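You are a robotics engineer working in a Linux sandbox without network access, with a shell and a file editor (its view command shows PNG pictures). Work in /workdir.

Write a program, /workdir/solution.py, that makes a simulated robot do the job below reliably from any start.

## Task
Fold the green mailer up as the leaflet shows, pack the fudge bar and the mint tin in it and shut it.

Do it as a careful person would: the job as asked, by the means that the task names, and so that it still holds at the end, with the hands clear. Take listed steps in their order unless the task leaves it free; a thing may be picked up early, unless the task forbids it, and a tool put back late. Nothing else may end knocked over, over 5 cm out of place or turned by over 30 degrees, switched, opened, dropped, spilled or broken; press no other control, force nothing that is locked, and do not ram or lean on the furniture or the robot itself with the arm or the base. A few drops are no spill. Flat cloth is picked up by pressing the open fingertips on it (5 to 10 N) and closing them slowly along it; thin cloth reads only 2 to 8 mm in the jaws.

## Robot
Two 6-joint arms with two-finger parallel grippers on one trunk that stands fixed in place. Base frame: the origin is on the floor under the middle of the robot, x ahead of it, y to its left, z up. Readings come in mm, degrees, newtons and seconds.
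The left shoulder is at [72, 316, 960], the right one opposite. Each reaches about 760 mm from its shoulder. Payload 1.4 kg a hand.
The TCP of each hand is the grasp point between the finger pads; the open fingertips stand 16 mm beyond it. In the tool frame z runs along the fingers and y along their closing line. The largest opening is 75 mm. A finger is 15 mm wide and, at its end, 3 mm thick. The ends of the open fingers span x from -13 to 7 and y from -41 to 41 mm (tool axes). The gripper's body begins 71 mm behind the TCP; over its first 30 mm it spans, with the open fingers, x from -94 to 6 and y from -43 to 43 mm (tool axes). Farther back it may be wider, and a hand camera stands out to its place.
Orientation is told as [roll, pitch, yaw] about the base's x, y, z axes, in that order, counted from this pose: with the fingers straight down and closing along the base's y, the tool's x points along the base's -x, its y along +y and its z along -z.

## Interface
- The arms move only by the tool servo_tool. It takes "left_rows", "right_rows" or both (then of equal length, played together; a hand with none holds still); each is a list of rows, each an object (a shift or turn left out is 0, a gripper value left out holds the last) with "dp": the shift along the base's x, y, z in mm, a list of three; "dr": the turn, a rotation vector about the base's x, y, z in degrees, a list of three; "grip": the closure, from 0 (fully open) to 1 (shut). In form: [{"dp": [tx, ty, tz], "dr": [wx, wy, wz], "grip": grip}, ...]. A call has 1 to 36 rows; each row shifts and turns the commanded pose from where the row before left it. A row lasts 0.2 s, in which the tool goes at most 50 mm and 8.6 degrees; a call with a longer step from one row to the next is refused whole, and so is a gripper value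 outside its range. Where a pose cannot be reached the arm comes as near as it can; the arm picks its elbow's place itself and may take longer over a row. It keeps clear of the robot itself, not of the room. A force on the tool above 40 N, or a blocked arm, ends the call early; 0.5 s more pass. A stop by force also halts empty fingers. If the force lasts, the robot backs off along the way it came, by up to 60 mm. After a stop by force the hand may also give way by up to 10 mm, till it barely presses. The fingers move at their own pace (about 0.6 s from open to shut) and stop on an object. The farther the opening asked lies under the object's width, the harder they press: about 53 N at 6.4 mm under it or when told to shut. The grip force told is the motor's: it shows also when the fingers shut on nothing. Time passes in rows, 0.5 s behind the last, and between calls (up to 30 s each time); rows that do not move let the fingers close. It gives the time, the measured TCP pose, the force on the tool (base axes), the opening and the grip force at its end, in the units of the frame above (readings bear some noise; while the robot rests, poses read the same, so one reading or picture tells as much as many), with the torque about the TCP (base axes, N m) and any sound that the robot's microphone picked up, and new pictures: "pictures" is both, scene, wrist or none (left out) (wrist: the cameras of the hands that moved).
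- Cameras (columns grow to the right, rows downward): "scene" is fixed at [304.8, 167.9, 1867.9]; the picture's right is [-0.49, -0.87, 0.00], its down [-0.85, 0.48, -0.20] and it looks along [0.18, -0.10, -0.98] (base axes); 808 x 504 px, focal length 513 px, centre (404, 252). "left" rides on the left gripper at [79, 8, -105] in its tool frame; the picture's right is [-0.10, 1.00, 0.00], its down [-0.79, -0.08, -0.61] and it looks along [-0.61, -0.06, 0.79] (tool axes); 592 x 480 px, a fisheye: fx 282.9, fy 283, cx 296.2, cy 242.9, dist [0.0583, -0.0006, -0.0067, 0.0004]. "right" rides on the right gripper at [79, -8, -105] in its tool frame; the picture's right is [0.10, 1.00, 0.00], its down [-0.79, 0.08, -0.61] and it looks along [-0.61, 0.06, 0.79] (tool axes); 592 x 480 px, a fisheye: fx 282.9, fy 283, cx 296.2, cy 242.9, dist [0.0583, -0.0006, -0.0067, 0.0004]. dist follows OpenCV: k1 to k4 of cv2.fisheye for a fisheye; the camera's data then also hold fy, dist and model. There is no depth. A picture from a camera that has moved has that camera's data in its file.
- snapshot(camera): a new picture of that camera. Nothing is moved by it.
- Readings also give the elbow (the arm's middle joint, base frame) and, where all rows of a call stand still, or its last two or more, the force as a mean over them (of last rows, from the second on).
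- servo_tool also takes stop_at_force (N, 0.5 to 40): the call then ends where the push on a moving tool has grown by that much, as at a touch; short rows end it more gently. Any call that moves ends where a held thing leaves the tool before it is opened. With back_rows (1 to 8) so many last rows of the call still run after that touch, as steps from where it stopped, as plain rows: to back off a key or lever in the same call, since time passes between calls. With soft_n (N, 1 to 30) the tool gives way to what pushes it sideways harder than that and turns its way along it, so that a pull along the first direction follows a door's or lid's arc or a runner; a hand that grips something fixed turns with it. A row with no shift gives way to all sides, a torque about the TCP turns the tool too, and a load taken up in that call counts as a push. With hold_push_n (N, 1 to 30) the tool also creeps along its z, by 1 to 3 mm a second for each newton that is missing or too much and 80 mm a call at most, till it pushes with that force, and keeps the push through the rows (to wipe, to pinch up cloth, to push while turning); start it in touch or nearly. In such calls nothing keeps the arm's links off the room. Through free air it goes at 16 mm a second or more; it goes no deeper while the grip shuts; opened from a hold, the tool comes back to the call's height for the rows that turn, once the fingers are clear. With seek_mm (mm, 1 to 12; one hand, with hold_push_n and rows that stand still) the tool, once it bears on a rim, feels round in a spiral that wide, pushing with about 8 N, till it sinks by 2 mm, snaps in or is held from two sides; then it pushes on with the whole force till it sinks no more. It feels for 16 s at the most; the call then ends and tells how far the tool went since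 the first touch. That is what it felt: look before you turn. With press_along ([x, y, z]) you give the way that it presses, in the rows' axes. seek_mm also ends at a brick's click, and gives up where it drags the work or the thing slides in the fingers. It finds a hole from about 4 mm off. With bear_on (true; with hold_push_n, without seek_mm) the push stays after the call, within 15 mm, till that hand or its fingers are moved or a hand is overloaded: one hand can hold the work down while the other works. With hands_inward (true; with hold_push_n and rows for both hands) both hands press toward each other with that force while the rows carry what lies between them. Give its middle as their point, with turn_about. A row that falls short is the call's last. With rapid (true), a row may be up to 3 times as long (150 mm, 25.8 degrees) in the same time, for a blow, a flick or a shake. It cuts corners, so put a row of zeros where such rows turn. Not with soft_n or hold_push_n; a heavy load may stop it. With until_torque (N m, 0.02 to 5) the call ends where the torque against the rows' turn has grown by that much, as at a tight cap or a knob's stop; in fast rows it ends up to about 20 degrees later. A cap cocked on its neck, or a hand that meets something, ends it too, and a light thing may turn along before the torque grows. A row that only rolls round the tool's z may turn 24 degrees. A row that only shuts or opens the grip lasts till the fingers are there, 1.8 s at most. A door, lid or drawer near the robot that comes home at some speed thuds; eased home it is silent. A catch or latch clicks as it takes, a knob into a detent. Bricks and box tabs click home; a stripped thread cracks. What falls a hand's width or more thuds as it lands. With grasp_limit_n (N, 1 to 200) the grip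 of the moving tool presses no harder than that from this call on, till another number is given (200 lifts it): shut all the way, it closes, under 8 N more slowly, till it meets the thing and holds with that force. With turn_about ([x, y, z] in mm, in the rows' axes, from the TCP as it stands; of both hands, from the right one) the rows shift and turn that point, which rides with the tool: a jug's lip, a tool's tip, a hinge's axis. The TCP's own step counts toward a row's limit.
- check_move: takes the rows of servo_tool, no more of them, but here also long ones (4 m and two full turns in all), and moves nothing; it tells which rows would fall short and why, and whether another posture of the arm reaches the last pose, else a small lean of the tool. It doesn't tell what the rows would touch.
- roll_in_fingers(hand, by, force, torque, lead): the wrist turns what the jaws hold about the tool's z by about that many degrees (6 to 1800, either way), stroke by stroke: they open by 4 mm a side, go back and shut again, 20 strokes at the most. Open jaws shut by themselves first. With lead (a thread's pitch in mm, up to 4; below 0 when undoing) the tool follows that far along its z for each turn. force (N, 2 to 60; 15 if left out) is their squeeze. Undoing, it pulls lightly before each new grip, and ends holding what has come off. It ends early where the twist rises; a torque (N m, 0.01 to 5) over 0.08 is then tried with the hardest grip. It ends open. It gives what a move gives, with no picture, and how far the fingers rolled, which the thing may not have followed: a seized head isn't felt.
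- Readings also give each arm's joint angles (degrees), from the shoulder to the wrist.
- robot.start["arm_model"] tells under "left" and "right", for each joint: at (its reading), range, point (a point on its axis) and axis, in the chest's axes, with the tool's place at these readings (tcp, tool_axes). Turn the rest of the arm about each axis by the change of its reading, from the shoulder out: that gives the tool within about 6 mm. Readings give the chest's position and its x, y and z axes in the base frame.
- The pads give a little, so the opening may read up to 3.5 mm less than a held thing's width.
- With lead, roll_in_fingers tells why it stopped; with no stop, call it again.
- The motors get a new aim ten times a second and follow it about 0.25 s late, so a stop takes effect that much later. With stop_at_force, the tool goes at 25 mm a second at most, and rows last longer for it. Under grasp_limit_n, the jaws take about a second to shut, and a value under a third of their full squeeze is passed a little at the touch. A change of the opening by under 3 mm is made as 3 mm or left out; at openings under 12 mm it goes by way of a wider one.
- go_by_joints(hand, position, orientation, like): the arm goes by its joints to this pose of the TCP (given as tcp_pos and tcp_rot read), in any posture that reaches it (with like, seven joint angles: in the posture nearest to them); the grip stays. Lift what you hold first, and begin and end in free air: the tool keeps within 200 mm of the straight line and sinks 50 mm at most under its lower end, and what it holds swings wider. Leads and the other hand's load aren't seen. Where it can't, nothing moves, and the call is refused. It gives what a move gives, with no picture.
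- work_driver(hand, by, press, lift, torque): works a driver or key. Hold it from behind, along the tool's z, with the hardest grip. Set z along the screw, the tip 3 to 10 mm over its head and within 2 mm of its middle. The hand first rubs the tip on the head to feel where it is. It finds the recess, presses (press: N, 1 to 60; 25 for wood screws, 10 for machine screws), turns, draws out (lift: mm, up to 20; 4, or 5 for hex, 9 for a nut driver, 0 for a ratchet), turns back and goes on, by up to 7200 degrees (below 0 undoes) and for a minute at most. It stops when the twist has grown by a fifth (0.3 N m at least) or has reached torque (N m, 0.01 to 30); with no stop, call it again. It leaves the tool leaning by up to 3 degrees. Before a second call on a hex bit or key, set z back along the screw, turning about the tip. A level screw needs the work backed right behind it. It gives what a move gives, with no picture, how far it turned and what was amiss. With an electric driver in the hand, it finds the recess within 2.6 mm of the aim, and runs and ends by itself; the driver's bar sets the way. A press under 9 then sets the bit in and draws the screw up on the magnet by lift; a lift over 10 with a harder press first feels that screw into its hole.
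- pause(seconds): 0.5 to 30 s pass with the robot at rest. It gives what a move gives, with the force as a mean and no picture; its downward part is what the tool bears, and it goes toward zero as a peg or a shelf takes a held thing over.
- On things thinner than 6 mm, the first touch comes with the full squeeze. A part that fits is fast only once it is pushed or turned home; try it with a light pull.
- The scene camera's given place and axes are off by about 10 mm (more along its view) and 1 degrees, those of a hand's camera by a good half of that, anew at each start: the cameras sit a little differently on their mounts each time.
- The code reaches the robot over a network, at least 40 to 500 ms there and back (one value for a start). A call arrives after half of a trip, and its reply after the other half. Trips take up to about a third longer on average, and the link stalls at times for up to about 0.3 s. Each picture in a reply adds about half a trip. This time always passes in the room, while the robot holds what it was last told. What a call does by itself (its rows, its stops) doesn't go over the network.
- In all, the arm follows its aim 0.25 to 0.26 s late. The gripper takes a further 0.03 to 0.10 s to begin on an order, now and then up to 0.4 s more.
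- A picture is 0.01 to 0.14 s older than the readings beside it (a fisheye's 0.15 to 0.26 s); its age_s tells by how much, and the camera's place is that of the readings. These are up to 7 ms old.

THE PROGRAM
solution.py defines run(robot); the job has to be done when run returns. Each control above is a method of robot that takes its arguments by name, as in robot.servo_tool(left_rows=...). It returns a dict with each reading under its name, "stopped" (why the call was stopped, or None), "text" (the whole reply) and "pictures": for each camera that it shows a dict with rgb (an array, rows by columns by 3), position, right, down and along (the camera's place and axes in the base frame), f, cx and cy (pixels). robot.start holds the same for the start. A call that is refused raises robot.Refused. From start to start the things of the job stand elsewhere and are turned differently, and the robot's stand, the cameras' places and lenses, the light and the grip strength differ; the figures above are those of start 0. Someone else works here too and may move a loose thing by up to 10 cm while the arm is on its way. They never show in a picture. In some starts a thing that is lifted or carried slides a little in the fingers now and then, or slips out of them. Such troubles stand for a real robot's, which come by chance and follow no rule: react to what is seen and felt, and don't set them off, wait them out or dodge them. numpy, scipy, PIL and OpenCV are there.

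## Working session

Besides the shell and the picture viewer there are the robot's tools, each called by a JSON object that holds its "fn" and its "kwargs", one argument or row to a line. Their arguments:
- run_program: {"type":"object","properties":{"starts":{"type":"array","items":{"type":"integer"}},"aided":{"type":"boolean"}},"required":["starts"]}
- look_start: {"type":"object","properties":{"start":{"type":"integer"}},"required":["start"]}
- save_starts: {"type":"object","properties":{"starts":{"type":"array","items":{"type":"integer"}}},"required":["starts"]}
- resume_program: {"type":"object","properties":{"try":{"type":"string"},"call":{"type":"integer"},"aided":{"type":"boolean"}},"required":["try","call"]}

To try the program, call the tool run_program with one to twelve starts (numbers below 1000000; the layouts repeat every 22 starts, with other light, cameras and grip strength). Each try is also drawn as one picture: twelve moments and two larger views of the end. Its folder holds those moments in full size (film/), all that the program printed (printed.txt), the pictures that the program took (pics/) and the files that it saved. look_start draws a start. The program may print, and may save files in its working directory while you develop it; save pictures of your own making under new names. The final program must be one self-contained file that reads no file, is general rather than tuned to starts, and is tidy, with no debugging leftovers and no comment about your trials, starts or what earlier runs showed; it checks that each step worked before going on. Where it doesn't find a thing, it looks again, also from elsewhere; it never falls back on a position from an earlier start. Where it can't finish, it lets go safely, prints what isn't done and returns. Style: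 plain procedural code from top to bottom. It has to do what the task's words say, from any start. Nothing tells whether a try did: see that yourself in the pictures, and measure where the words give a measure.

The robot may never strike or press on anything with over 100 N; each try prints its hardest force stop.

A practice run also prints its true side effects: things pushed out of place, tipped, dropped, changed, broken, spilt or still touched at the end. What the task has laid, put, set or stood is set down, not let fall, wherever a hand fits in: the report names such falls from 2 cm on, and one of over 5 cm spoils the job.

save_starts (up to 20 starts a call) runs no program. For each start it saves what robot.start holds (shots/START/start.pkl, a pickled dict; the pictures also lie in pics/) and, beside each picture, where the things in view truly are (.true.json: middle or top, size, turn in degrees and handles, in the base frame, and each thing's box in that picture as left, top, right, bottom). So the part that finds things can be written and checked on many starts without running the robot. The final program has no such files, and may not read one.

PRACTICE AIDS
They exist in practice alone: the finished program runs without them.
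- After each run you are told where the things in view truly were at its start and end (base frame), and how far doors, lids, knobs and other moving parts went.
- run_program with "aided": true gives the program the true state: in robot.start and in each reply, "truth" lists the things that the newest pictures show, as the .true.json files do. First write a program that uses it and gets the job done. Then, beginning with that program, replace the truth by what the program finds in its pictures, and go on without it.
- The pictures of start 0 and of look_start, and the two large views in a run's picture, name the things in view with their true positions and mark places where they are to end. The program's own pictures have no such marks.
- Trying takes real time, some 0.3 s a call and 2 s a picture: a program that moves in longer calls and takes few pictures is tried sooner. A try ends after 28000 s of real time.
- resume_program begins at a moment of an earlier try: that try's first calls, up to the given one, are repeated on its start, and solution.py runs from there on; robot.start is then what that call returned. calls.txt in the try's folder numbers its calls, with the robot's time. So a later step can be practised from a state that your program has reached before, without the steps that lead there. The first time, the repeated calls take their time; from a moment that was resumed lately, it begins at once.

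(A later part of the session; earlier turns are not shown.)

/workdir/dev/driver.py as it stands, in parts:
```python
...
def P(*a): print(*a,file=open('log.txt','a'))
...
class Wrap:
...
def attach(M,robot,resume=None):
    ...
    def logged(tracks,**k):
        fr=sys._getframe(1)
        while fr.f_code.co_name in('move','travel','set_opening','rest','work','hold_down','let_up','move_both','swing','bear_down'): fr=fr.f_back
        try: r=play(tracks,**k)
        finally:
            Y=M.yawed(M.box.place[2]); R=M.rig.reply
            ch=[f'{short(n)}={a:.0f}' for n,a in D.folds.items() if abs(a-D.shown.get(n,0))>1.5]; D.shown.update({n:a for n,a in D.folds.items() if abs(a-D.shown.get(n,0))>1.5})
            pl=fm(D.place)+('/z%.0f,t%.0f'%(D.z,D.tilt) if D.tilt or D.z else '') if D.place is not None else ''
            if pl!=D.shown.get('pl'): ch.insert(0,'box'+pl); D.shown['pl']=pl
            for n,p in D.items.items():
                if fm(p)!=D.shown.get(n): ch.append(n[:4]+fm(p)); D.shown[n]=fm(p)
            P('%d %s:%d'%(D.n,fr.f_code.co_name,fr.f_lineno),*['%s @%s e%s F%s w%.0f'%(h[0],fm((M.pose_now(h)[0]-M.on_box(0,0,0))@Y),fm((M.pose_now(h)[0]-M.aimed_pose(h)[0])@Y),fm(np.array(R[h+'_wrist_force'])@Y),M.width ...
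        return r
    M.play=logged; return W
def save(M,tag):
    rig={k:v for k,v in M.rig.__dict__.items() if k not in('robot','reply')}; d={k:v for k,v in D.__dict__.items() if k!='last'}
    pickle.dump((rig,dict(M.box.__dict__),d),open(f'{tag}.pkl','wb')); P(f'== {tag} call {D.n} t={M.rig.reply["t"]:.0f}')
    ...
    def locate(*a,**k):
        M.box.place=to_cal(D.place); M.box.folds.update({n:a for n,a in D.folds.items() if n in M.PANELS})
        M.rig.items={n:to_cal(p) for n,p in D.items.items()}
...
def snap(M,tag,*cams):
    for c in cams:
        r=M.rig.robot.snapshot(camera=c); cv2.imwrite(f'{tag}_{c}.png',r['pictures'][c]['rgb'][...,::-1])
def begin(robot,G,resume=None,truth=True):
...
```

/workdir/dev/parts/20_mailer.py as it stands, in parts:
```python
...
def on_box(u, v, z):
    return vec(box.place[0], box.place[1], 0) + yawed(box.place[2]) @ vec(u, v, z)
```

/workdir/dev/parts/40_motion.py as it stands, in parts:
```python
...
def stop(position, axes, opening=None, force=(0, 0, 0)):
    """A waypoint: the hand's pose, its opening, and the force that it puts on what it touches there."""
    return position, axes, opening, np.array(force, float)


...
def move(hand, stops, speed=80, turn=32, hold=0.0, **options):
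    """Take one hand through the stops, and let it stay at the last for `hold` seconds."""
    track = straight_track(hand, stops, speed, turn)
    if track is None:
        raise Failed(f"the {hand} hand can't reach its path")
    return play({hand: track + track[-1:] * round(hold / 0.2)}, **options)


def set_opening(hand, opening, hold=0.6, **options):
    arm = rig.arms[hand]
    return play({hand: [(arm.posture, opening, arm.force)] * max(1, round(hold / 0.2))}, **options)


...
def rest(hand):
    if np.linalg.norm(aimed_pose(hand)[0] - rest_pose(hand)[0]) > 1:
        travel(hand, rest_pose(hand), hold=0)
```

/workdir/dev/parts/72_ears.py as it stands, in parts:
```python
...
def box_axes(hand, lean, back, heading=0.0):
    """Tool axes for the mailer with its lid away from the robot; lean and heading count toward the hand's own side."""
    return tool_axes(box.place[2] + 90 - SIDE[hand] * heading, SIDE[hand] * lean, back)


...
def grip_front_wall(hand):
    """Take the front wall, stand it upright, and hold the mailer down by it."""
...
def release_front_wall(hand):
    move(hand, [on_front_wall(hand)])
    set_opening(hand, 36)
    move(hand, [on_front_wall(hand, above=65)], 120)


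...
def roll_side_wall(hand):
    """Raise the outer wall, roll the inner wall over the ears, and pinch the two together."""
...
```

View /tmp/a.png

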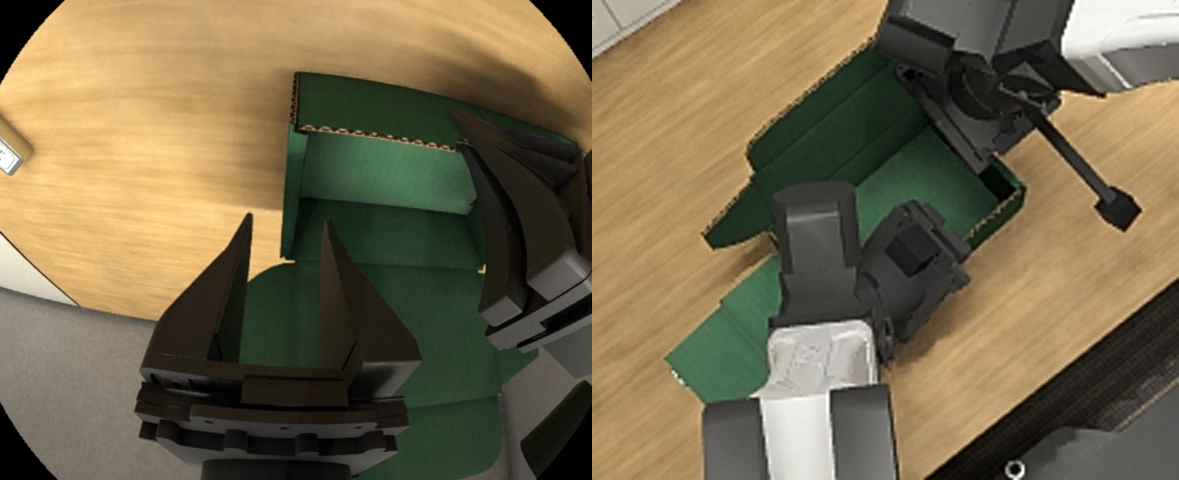

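```bash
cd /workdir
python3 - <<'E'
s=open('dev/driver.py').read()
s=s.replace("""*[l[:90] for l in R['text'].split('\\n') if 'sound' in l or 'reach' in l or 'heard' in l]""","""*[l[:110] for l in R['text'].split('\\n') if l.strip() and not l.startswith(('t:','left_','right_','chest','left joints','right joints','truth','stopped'))][:3]""")
open('dev/driver.py','w').write(s)
E
cat > solution.py <<'E'
import sys; sys.path.insert(0,'/workdir/dev')
from driver import *
def run(robot):
    M=begin(robot,globals(),'043_start4/side')
    try:
        hand='right'; s=1
        def astride(inner, outer, height, down=0.0, keep=False):
            return stop(on_box(s * (inner + outer) / 2, -10, height), box_axes(hand, 0, 18), None if keep else outer - inner, (0, 0, -down))
        move(hand,[astride(72,108,30)]); set_opening(hand,0,1.2,grasp_limit_n=20)
        move(hand,[astride(81,99,28,12,1)],40,hold=.4)
        move(hand,[astride(81,99,26,24,1)],40,hold=.4)
        set_opening(hand,36); move(hand,[astride(72,108,26)]); move(hand,[astride(72,108,95)],120)
        ax=box_axes(hand,35,10)
        move(hand,[stop(on_box(86,-10,95),ax,0),stop(on_box(86,-10,66),ax,0)])
        for f in(8,18,28): move(hand,[stop(on_box(86,-10,66),ax,0,(0,0,-f))],hold=1)
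        move(hand,[stop(on_box(86,-10,100),ax,0)])
        rest(hand); release_front_wall('left'); rest('left'); M.locate(); save(M,'side')
        grip_front_wall('right'); roll_side_wall('left')
    except Exception: P(traceback.format_exc()[-600:])
    snap(M,'end','scene','left')
E
```

```text
(no output)
```

{"fn": "resume_program", "kwargs": {
  "try": "043_start4",
  "call": 176,
  "aided": true
}}

```text
start 4: the program ran to its end; ended at 538 s after 36 calls; force stops 0; side effects: favour front is still touched; picture: runs/044_start4/film.png
truly, at the start (base frame, mm): green mailer middle [424.0, 114.0, 741.0], turned 94.0 degrees; fudge bar middle [496.0, 361.0, 749.0], turned 72.0 degrees; green mailer inside top [420.0, 114.0, 743.0], turned 94.0 degrees; mint tin middle [425.0, -365.0, 749.0], turned 31.0 degrees; chocolate mousse middle [300.0, -650.0, 769.0], turned -90.0 degrees; green mailer right inner wall middle [409.0, 308.0, 741.0], turned to 0.0 degrees (shut 90.0, open 0.0); green mailer right wall top middle [412.0, 274.0, 741.0], turned to 0.0 degrees (shut 90.0, open 0.0); green mailer right back ear middle [329.0, 223.0, 741.0], turned to 0.0 degrees (shut 90.0, open 0.0); green mailer right lid wing middle [241.0, 207.0, 741.0], turned to 0.0 degrees (shut 90.0, open 0.0); pistachio mousse middle [300.0, -725.0, 769.0], turned -90.0 degrees; green mailer right outer wall middle [414.0, 239.0, 741.0], turned to 0.0 degrees (shut 90.0, open 0.0); green mailer right front ear middle [502.0, 235.0, 741.0], turned to -0.0 degrees (shut 90.0, open 0.0); raspberry mousse middle [300.0, -800.0, 769.0], turned -90.0 degrees; red napkin middle [491.0, -750.0, 762.0], its own corners [[414.0, -772.0, 745.0], [484.0, -844.0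, 741.0], [566.0, -836.0, 772.0], [409.0, -635.0, 744.0]], 18% lying open; green mailer lid middle [250.0, 102.0, 741.0], turned to -0.0 degrees (shut 90.0, open 0.0)
truly, at the end (base frame, mm): green mailer middle [421.0, 9.0, 742.0], turned -87.0 degrees; fudge bar middle [496.0, 361.0, 749.0], turned 72.0 degrees; green mailer inside top [425.0, 9.0, 743.0], turned -87.0 degrees; mint tin middle [425.0, -365.0, 749.0], turned 31.0 degrees; green mailer front wall middle [365.0, 6.0, 773.0], turned to 90.6 degrees (shut 90.0, open 0.0); green mailer left wall top middle [416.0, 99.0, 806.0], turned to 71.9 degrees (shut 90.0, open 0.0); green mailer left inner wall middle [416.0, 95.0, 776.0], turned to 107.2 degrees (shut 90.0, open 0.0); green mailer left front ear middle [385.0, 97.0, 771.0], turned to 89.5 degrees (shut 90.0, open 0.0); green mailer left outer wall middle [416.0, 102.0, 773.0], turned to 89.8 degrees (shut 90.0, open 0.0); green mailer right front ear middle [395.0, -82.0, 771.0], turned to 89.5 degrees (shut 90.0, open 0.0); green mailer left lid wing middle [486.0, 118.0, 859.0], turned to 0.1 degrees (shut 90.0, open 0.0); green mailer right inner wall middle [426.0, -92.0, 806.0], turned to 65.7 degrees (shut 90.0, open 0.0); green mailer right outer wall middle [427.0, -104.0, 766.0], turned to 51.7 degrees (shut 90.0, open 0.0); green mailer back wall middle [481.0, 12.0, 773.0], turned to 83.5 degrees (shut 90.0, open 0.0); green mailer right back ear middle [461.0, -81.0, 774.0], turned to 85.4 degrees (shut 90.0, open 0.0); green mailer right wall top middle [428.0, -122.0, 794.0], turned to 47.8 degrees (shut 90.0, open 0.0)
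truly, parts that move: green mailer right inner wall turns from 90 (shut) to 0 (open) degrees: 0 at the start, -0.1 to 110.9 on the way, 65.7 at the end; green mailer right wall top turns from 90 (shut) to 0 (open) degrees: 0 at the start, 0 to 96.5 on the way, 47.8 at the end; green mailer right back ear turns from 90 (shut) to 0 (open) degrees: 0 at the start, 0 to 90.7 on the way, 85.4 at the end; green mailer right lid wing turns from 90 (shut) to 0 (open) degrees: 0 at the start, -4.6 to 5.1 on the way, -1.4 at the end; green mailer right outer wall turns from 90 (shut) to 0 (open) degrees: 0 at the start, 0 to 90.4 on the way, 51.7 at the end; green mailer right front ear turns from 90 (shut) to 0 (open) degrees: -0 at the start, -0 to 94.1 on the way, 89.5 at the end; green mailer lid turns from 90 (shut) to 0 (open) degrees: -0 at the start, -3.1 to 3.3 on the way, -1.2 at the end; green mailer front wall turns from 90 (shut) to 0 (open) degrees: 89.6 at the start, 81.8 to 92.3 on the way, 90.6 at the end
```

```bash
cd /workdir; cut -c1-220 $(ls -d runs/* | tail -1)/log.txt
```

```text
177 run:9 r @90,-10,33 e-0,0,3 F1,-2,3 w36 box419,12,-86 
178 run:9 r @92,-11,32 e2,-1,2 F1,-1,2 w9 ro=90 
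179 run:10 r @92,-13,30 e2,-3,2 F1,-2,14 w9 
180 run:11 r @93,-15,28 e3,-5,2 F2,-2,26 w9 
181 run:12 r @100,-29,1 e10,-19,-25 F1,1,16 w36 
182 run:12 r @91,-14,22 e1,-4,-4 F-0,1,-1 w36 box419,12,-86/z1,t0 
183 run:12 r @91,-12,91 e1,-2,-4 F1,-1,-2 w36 
184 run:14 r @84,1,79 e-2,11,13 F2,-0,2 w0 box419,12,-86 rw=-0 B=82 
185 run:15 r @91,5,66 e5,15,-0 F1,0,6 w0 rw=-4 L=-3 
186 run:15 r @92,4,64 e6,14,-2 F3,-1,16 w0 
187 run:15 r @93,1,59 e7,11,-7 F4,-1,26 w0 
188 run:16 r @86,-12,97 e-0,-2,-3 F-0,-0,-2 w0 box419,11,-86/z1,t0 rw=-1 L=-2 
189 run:17 r @336,-167,190 e-0,2,0 F-1,3,1 w0 
190 release_front_wall:1085 l @-1,-59,30 e4,-2,0 F-0,-0,-1 w2 ri=108 
191 release_front_wall:1086 l @-3,-59,28 e2,-3,-1 F0,1,-1 w36 box419,11,-86 
192 release_front_wall:1087 l @-4,-59,91 e1,-3,-3 F-0,0,-1 w36 
193 run:17 l @-319,-109,187 e2,-2,-3 F-0,2,-1 w36 
== side call 193 t=492
194 grip_front_wall:1077 r @6,-56,91 e1,-1,2 F-1,1,0 w40 
195 grip_front_wall:1078 r @5,-56,32 e0,0,3 F0,-0,0 w40 
196 grip_front_wall:1079 r @5,-57,31 e0,-1,1 F0,-1,1 w2 box421,12,-86/z1,t0 
197 grip_front_wall:1080 r @6,-58,28 e1,-2,-1 F2,-2,14 w3 ri=107 
198 roll_side_wall:1135 l @-242,-28,36 e3,-3,1 F-0,-0,2 w0 box421,12,-86 ri=68 rt=48 rbe=86 ro=74 
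199 roll_side_wall:1136 r @5,-59,48 e-0,-2,-2 F0,0,-2 w3 box419,11,-86/z9,t8 ri=66 ro=52 F=82 
200 roll_side_wall:1137 l @-218,-25,4 e-2,0,-1 F-4,-0,2 w0 box419,10,-86/z9,t8 
201 roll_side_wall:1138 r @7,-60,28 e2,-3,-1 F5,-1,14 w3 box419,10,-86/z1,t0 F=91 lo=3 lt=2 
202 roll_side_wall:1139 l @-89,-11,116 e4,-1,0 F-0,3,-1 w0 r @7,-59,28 e2,-2,-1 F4,-3,14 w3 box421,9,-87/z1,t0 li=6 lo=87 lt=7 
203 roll_side_wall:1140 l @-69,-14,74 e4,-4,-6 F-3,-5,1 w50 r @7,-58,29 e2,-2,-1 F2,-2,12 w3 box421,9,-87 li=13 lt=75 
204 roll_side_wall:1141 l @-75,-14,20 e4,-4,-4 F-1,-4,2 w46 r @7,-59,28 e2,-2,-1 F3,-2,14 w3 li=60 lbe=92 lo=90 lt=85 lfe=96 
205 roll_side_wall:1142 l @-83,-13,21 e6,-3,-3 F3,3,-0 w23 r @7,-59,28 e2,-2,-1 F4,-1,14 w3 box421,9,-87/z1,t0 li=77 lbe=90 lt=88 lfe=92 
206 roll_side_wall:1143 l @-88,-12,22 e1,-2,-2 F1,0,1 w9 box421,9,-87 li=110 lt=70 lfe=90 
207 roll_side_wall:1144 l @-90,-15,19 e-1,-5,-1 F1,0,23 w9 
208 roll_side_wall:1145 l @-89,-12,21 e-0,-2,1 F-4,-4,4 w9 li=108 lt=72 
209 roll_side_wall:1146 l @-87,-11,21 e2,-1,1 F0,1,1 w36 
210 roll_side_wall:1147 l @-89,-12,86 e1,-2,-4 F-0,-0,-3 w36 box421,9,-87/z1,t0 
```

```bash
cd /workdir
cat dev/parts/50_vision.py; ls runs/020_start4 runs/019_start12 | head -30
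```

```text
# ---------------------------------------------------------------- seeing

ITEMS = {"fudge bar": vec(85, 48, 18), "mint tin": vec(76, 48, 18)}
FINGER_POINTS = np.array([[6.0, -39.0, -1.6], [6.0, 39.0, -1.6]])


def given_camera(picture):
    axes = squared_up(np.c_[picture["right"], picture["down"], picture["along"]])
    return np.array(picture["position"]) - vec(0, 0, TABLE_HEIGHT), axes


def hand_camera(hand, joints):
    arm = rig.arms[hand]
    position, axes = true_pose(arm, joints)
    return position + axes @ arm.camera[0], axes @ arm.camera[1]


def project(view, points):
    lens = view.lens
    local = (points - view.camera[0]) @ view.camera[1]
    radius = np.hypot(local[..., 0], local[..., 1]) + 1e-9
    angle = np.arctan2(radius, local[..., 2])
    if "dist" in lens:
        spread = angle * np.polyval([*lens["dist"][::-1], 1], np.minimum(angle, 1.5) ** 2)
    else:
        spread = np.tan(np.minimum(angle, 1.4))
    focal = vec(lens["f"], lens.get("fy", lens["f"]))
    return local[..., :2] * (spread / radius)[..., None] * focal + vec(lens["cx"] - 0.5, lens["cy"] - 0.5)


def sample(image, pixels, order=0):
    return map_coordinates(image, [pixels[..., 1], pixels[..., 0]], order=order, cval=0)


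def make_view(name, picture):
    """A picture with its camera's pose, a score for each colour (over 1 where it is that colour),
    and the pixels that no arm hides."""
    view = SimpleNamespace(name=name, lens={k: v for k, v in picture.items() if k != "rgb"},
                           joints={hand: joints_now(hand) for hand in HANDS})
    view.camera = rig.scene_camera if name == "scene" else hand_camera(name, view.joints[name])
    red, green, blue = cv2.split(cv2.GaussianBlur(picture["rgb"].astype(np.float32), (0, 0), 0.7))
    total = red + green + blue + 25
    warmth, redness = (red - blue) / total, (red - green) / total
    like_wood = (warmth > 0.1) & (redness > 0.02) & (redness < 0.17) & (total > 200)
    wood_warmth, wood_total = (np.median(m[like_wood]) if like_wood.sum() > 500 else usual
                               for m, usual in ((warmth, 0.18), (total, 450)))
    mailer = np.minimum((2 * green - red - blue) / total / 0.11, 1.2 - redness / 0.05)
    view.colour = {
        "mailer": mailer,
        "table": np.minimum((warmth - wood_warmth + 0.18) / 0.1, np.minimum(2 - mailer, 2 - redness / 0.22)),
        "fudge bar": redness / 0.25,
        "mint tin": np.minimum((wood_warmth - warmth) / 0.08, np.minimum(2 - mailer, total / wood_total / 0.55)),
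    }
    view.brightness = total / wood_total

    view.clear = np.ones(total.shape, np.uint8)
    if name != "scene":
        view.clear[:] = 0
        cv2.circle(view.clear, (round(picture["cx"]), round(picture["cy"])), 305, 1, -1)
        view.clear[385:] = 0
    for hand, arm in rig.arms.items():
        balls = arm_balls(hand, view.joints[hand] + arm.offsets, width_now(hand)) + arm.shift
        distances = np.linalg.norm(balls - view.camera[0], axis=1)
        ahead = (balls - view.camera[0]) @ view.camera[1][:, 2] > 0.3 * distances
        for pixel, radius, distance, shows in zip(project(view, balls), arm.radii, distances, ahead):
            if shows and distance > 62 and not (hand == name and radius > 16):
                size = picture["f"] * (radius + (0 if hand == name else 6)) / distance
                cv2.circle(view.clear, tuple(pixel.round().astype(int).tolist()), int(size) + 2, 0, -1)
    return view


def take_views(*names):
    return [make_view(name, rig.robot.snapshot(camera=name)["pictures"][name]) for name in names]


def mailer_faces(place, folds):
    """Each panel as (points of its rim, the rim's directions, half its thickness as a vector)."""
    return [(PANELS[name].rim @ axes.T + origin, PANELS[name].direction @ axes.T, axes[:, 2] * CARD / 2)
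            for name, (axes, origin) in panel_frames(place, folds).items()]


def make_cuboid(size):
    square = np.array([[-1, -1], [1, -1], [1, 1], [-1, 1]])
    return [along_outline(np.insert(square, axis, side, axis=1) * (size - vec(1, 1, 1)) / 2 + vec(0, 0, size[2] / 2), 6.0)
            for axis in range(3) for side in (-1, 1)]


CUBOIDS = {name: make_cuboid(size) for name, size in ITEMS.items()}


def item_faces(name, place, height=0.0):
    axes = yawed(place[2])
    return [(rim @ axes.T + vec(place[0], place[1], height), direction @ axes.T, np.zeros(3))
            for rim, direction in CUBOIDS[name]]


def item_points(name, place):
    return np.vstack([face[0] for face in item_faces(name, place)])


def near_rims(view, faces):
    return np.vstack([rim + half * np.sign((view.camera[0] - rim[0]) @ half) for rim, _, half in faces])


def silhouette(view, faces, shrink=1):
    mask = np.zeros([(n + shrink - 1) // shrink for n in view.clear.shape], np.uint8)
    pixels = (project(view, np.vstack([face[0] for face in faces])) * 8 / shrink).round().astype(np.int32)
    for polygon in np.split(pixels, np.cumsum([len(face[0]) for face in faces])[:-1]):
        cv2.fillPoly(mask, [polygon], 1, shift=3)
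    return mask


def find_edges(view, faces, colour, reach, hidden=None):
    """Match the model's outline with the edge of a colour.  Gives the rim points' numbers, the pixels found,
    the outward directions there, and how many points should have shown."""
    points = near_rims(view, faces)
    pixels = project(view, points)
    along = project(view, points + np.vstack([face[1] for face in faces])) - pixels
    lengths = np.linalg.norm(along, axis=1)
    normals = np.c_[along[:, 1], -along[:, 0]] / (lengths[:, None] + 1e-9)
    mask = silhouette(view, faces)
    sides = [sum(sample(mask, pixels + s * d * normals) for d in (3, 5)) for s in (1, -1)]
    normals *= np.where(sides[0] > sides[1], -1, 1)[:, None]
    clear = view.clear if hidden is None else view.clear & ~hidden
    shows = (np.abs(sides[0].astype(int) - sides[1]) == 2) & (lengths > 0.12)
    shows &= (sample(clear, pixels + 4 * normals) > 0) & (sample(clear, pixels - 4 * normals) > 0)
    numbers = np.flatnonzero(shows)

    steps = np.arange(-reach - 3, reach + 3.01, 0.5)
    probes = pixels[numbers, None] + steps[:, None] * normals[numbers, None]
    score, free = sample(view.colour[colour], probes, 1), sample(clear, probes) > 0
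    k = np.arange(6, len(steps) - 6)
    crossing = (score[:, k] >= 1) & (score[:, k + 1] < 1) & (score[:, k - 4] > 1.1) & (score[:, k + 6] < 0.9)
    cost = np.where(crossing & free[:, k + 6], np.abs(steps[k]), np.inf)
    rows = np.flatnonzero(np.isfinite(cost.min(axis=1)))
    best = k[cost[rows].argmin(axis=1)]
    offsets = steps[best] + 0.5 * (score[rows, best] - 1) / (score[rows, best] - score[rows, best + 1])
    found = numbers[rows]
    return found, pixels[found] + offsets[:, None] * normals[found], normals[found], len(numbers)


def edge_errors(view, faces, match):
    numbers, pixels, normals, _ = match
    return ((project(view, near_rims(view, faces)[numbers]) - pixels) * normals).sum(axis=1)


def fit_outline(views, model, guess, spread, colour, reaches=(14, 8, 5, 3), hidden=None):
    """Adjust the numbers that `model` turns into faces till its outline lies on the colour's edges.
    Gives the numbers, and the share of the outline that was found where it should be."""
    values = np.array(guess, float)
    for reach in reaches:
        faces = model(values)
        matches = [find_edges(view, faces, colour, reach, hidden and hidden[view.name]) for view in views]

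        def misfit(trial):
            faces = model(trial)
            errors = [edge_errors(view, faces, match) for view, match in zip(views, matches)]
            return np.concatenate(errors + [(trial - guess) / spread])

        result = least_squares(misfit, values, loss="cauchy", f_scale=reach / 3, x_scale=spread, max_nfev=12)
        values = result.x
    return values, (np.abs(result.fun[:-len(values)]) < 2.5).sum() / max(20, sum(match[3] for match in matches))


def greenness(view):
    """1 where a view shows the mailer's colour, -1 where it shows something else, 0 where it shows nothing."""
    return np.where(view.colour["mailer"] > 1, 1, -1).astype(np.float32) * view.clear


def search_place(views, folds, centre, span, step):
    """The place within `span` (x, y, turn) of `centre` at which the most of the mailer falls on green."""
    points = np.vstack([mailer_points((0, 0, 0), folds)[::9], mailer_points((0, 0, 0), folds, "rim")[::9]])
    grid = np.mgrid[-span[0]:span[0] + 1:step, -span[1]:span[1] + 1:step, 0:1].reshape(3, -1).T + vec(*centre[:2], 0)
    maps = [cv2.GaussianBlur(greenness(view), (0, 0), 3) for view in views]
    best = (-np.inf, None)
    for turn in centre[2] + np.arange(-span[2], span[2] + 1, step / 2):
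        placed = grid[:, None] + points @ yawed(turn).T
        scores = sum(sample(image, project(view, placed)).mean(axis=1) for view, image in zip(views, maps))
        if scores.max() > best[0]:
            best = scores.max(), vec(*grid[scores.argmax(), :2], wrap(turn))
    return best[1]


runs/019_start12:
cal.pkl
calls.txt
film
film.png
log.txt
pics
printed.txt
program.py
solution.py
views.pkl

runs/020_start4:
cal.pkl
calls.txt
end_scene.png
film
film.png
log.txt
pics
printed.txt
program.py
slid.pkl
solution.py
views.pkl
```

```bash
cd /workdir; ls dev dev/parts; wc -l dev/parts/*.py
```

```text
dev:
__pycache__
driver.py
dry.py
guard.pkl
guard2.pkl
guardfit.py
kin.py
lib0.py
mont.py
parts
search.py
shape.py
sim.py
vis.py

dev/parts:
10_head.py
20_mailer.py
30_arms.py
40_motion.py
50_vision.py
55_calib.py
57_table.py
60_tools.py
65_slide.py
70_walls.py
72_ears.py
   86 dev/parts/10_head.py
   73 dev/parts/20_mailer.py
  130 dev/parts/30_arms.py
  162 dev/parts/40_motion.py
  183 dev/parts/50_vision.py
  127 dev/parts/55_calib.py
   27 dev/parts/57_table.py
   86 dev/parts/60_tools.py
   81 dev/parts/65_slide.py
   98 dev/parts/70_walls.py
   97 dev/parts/72_ears.py
 1150 total
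```

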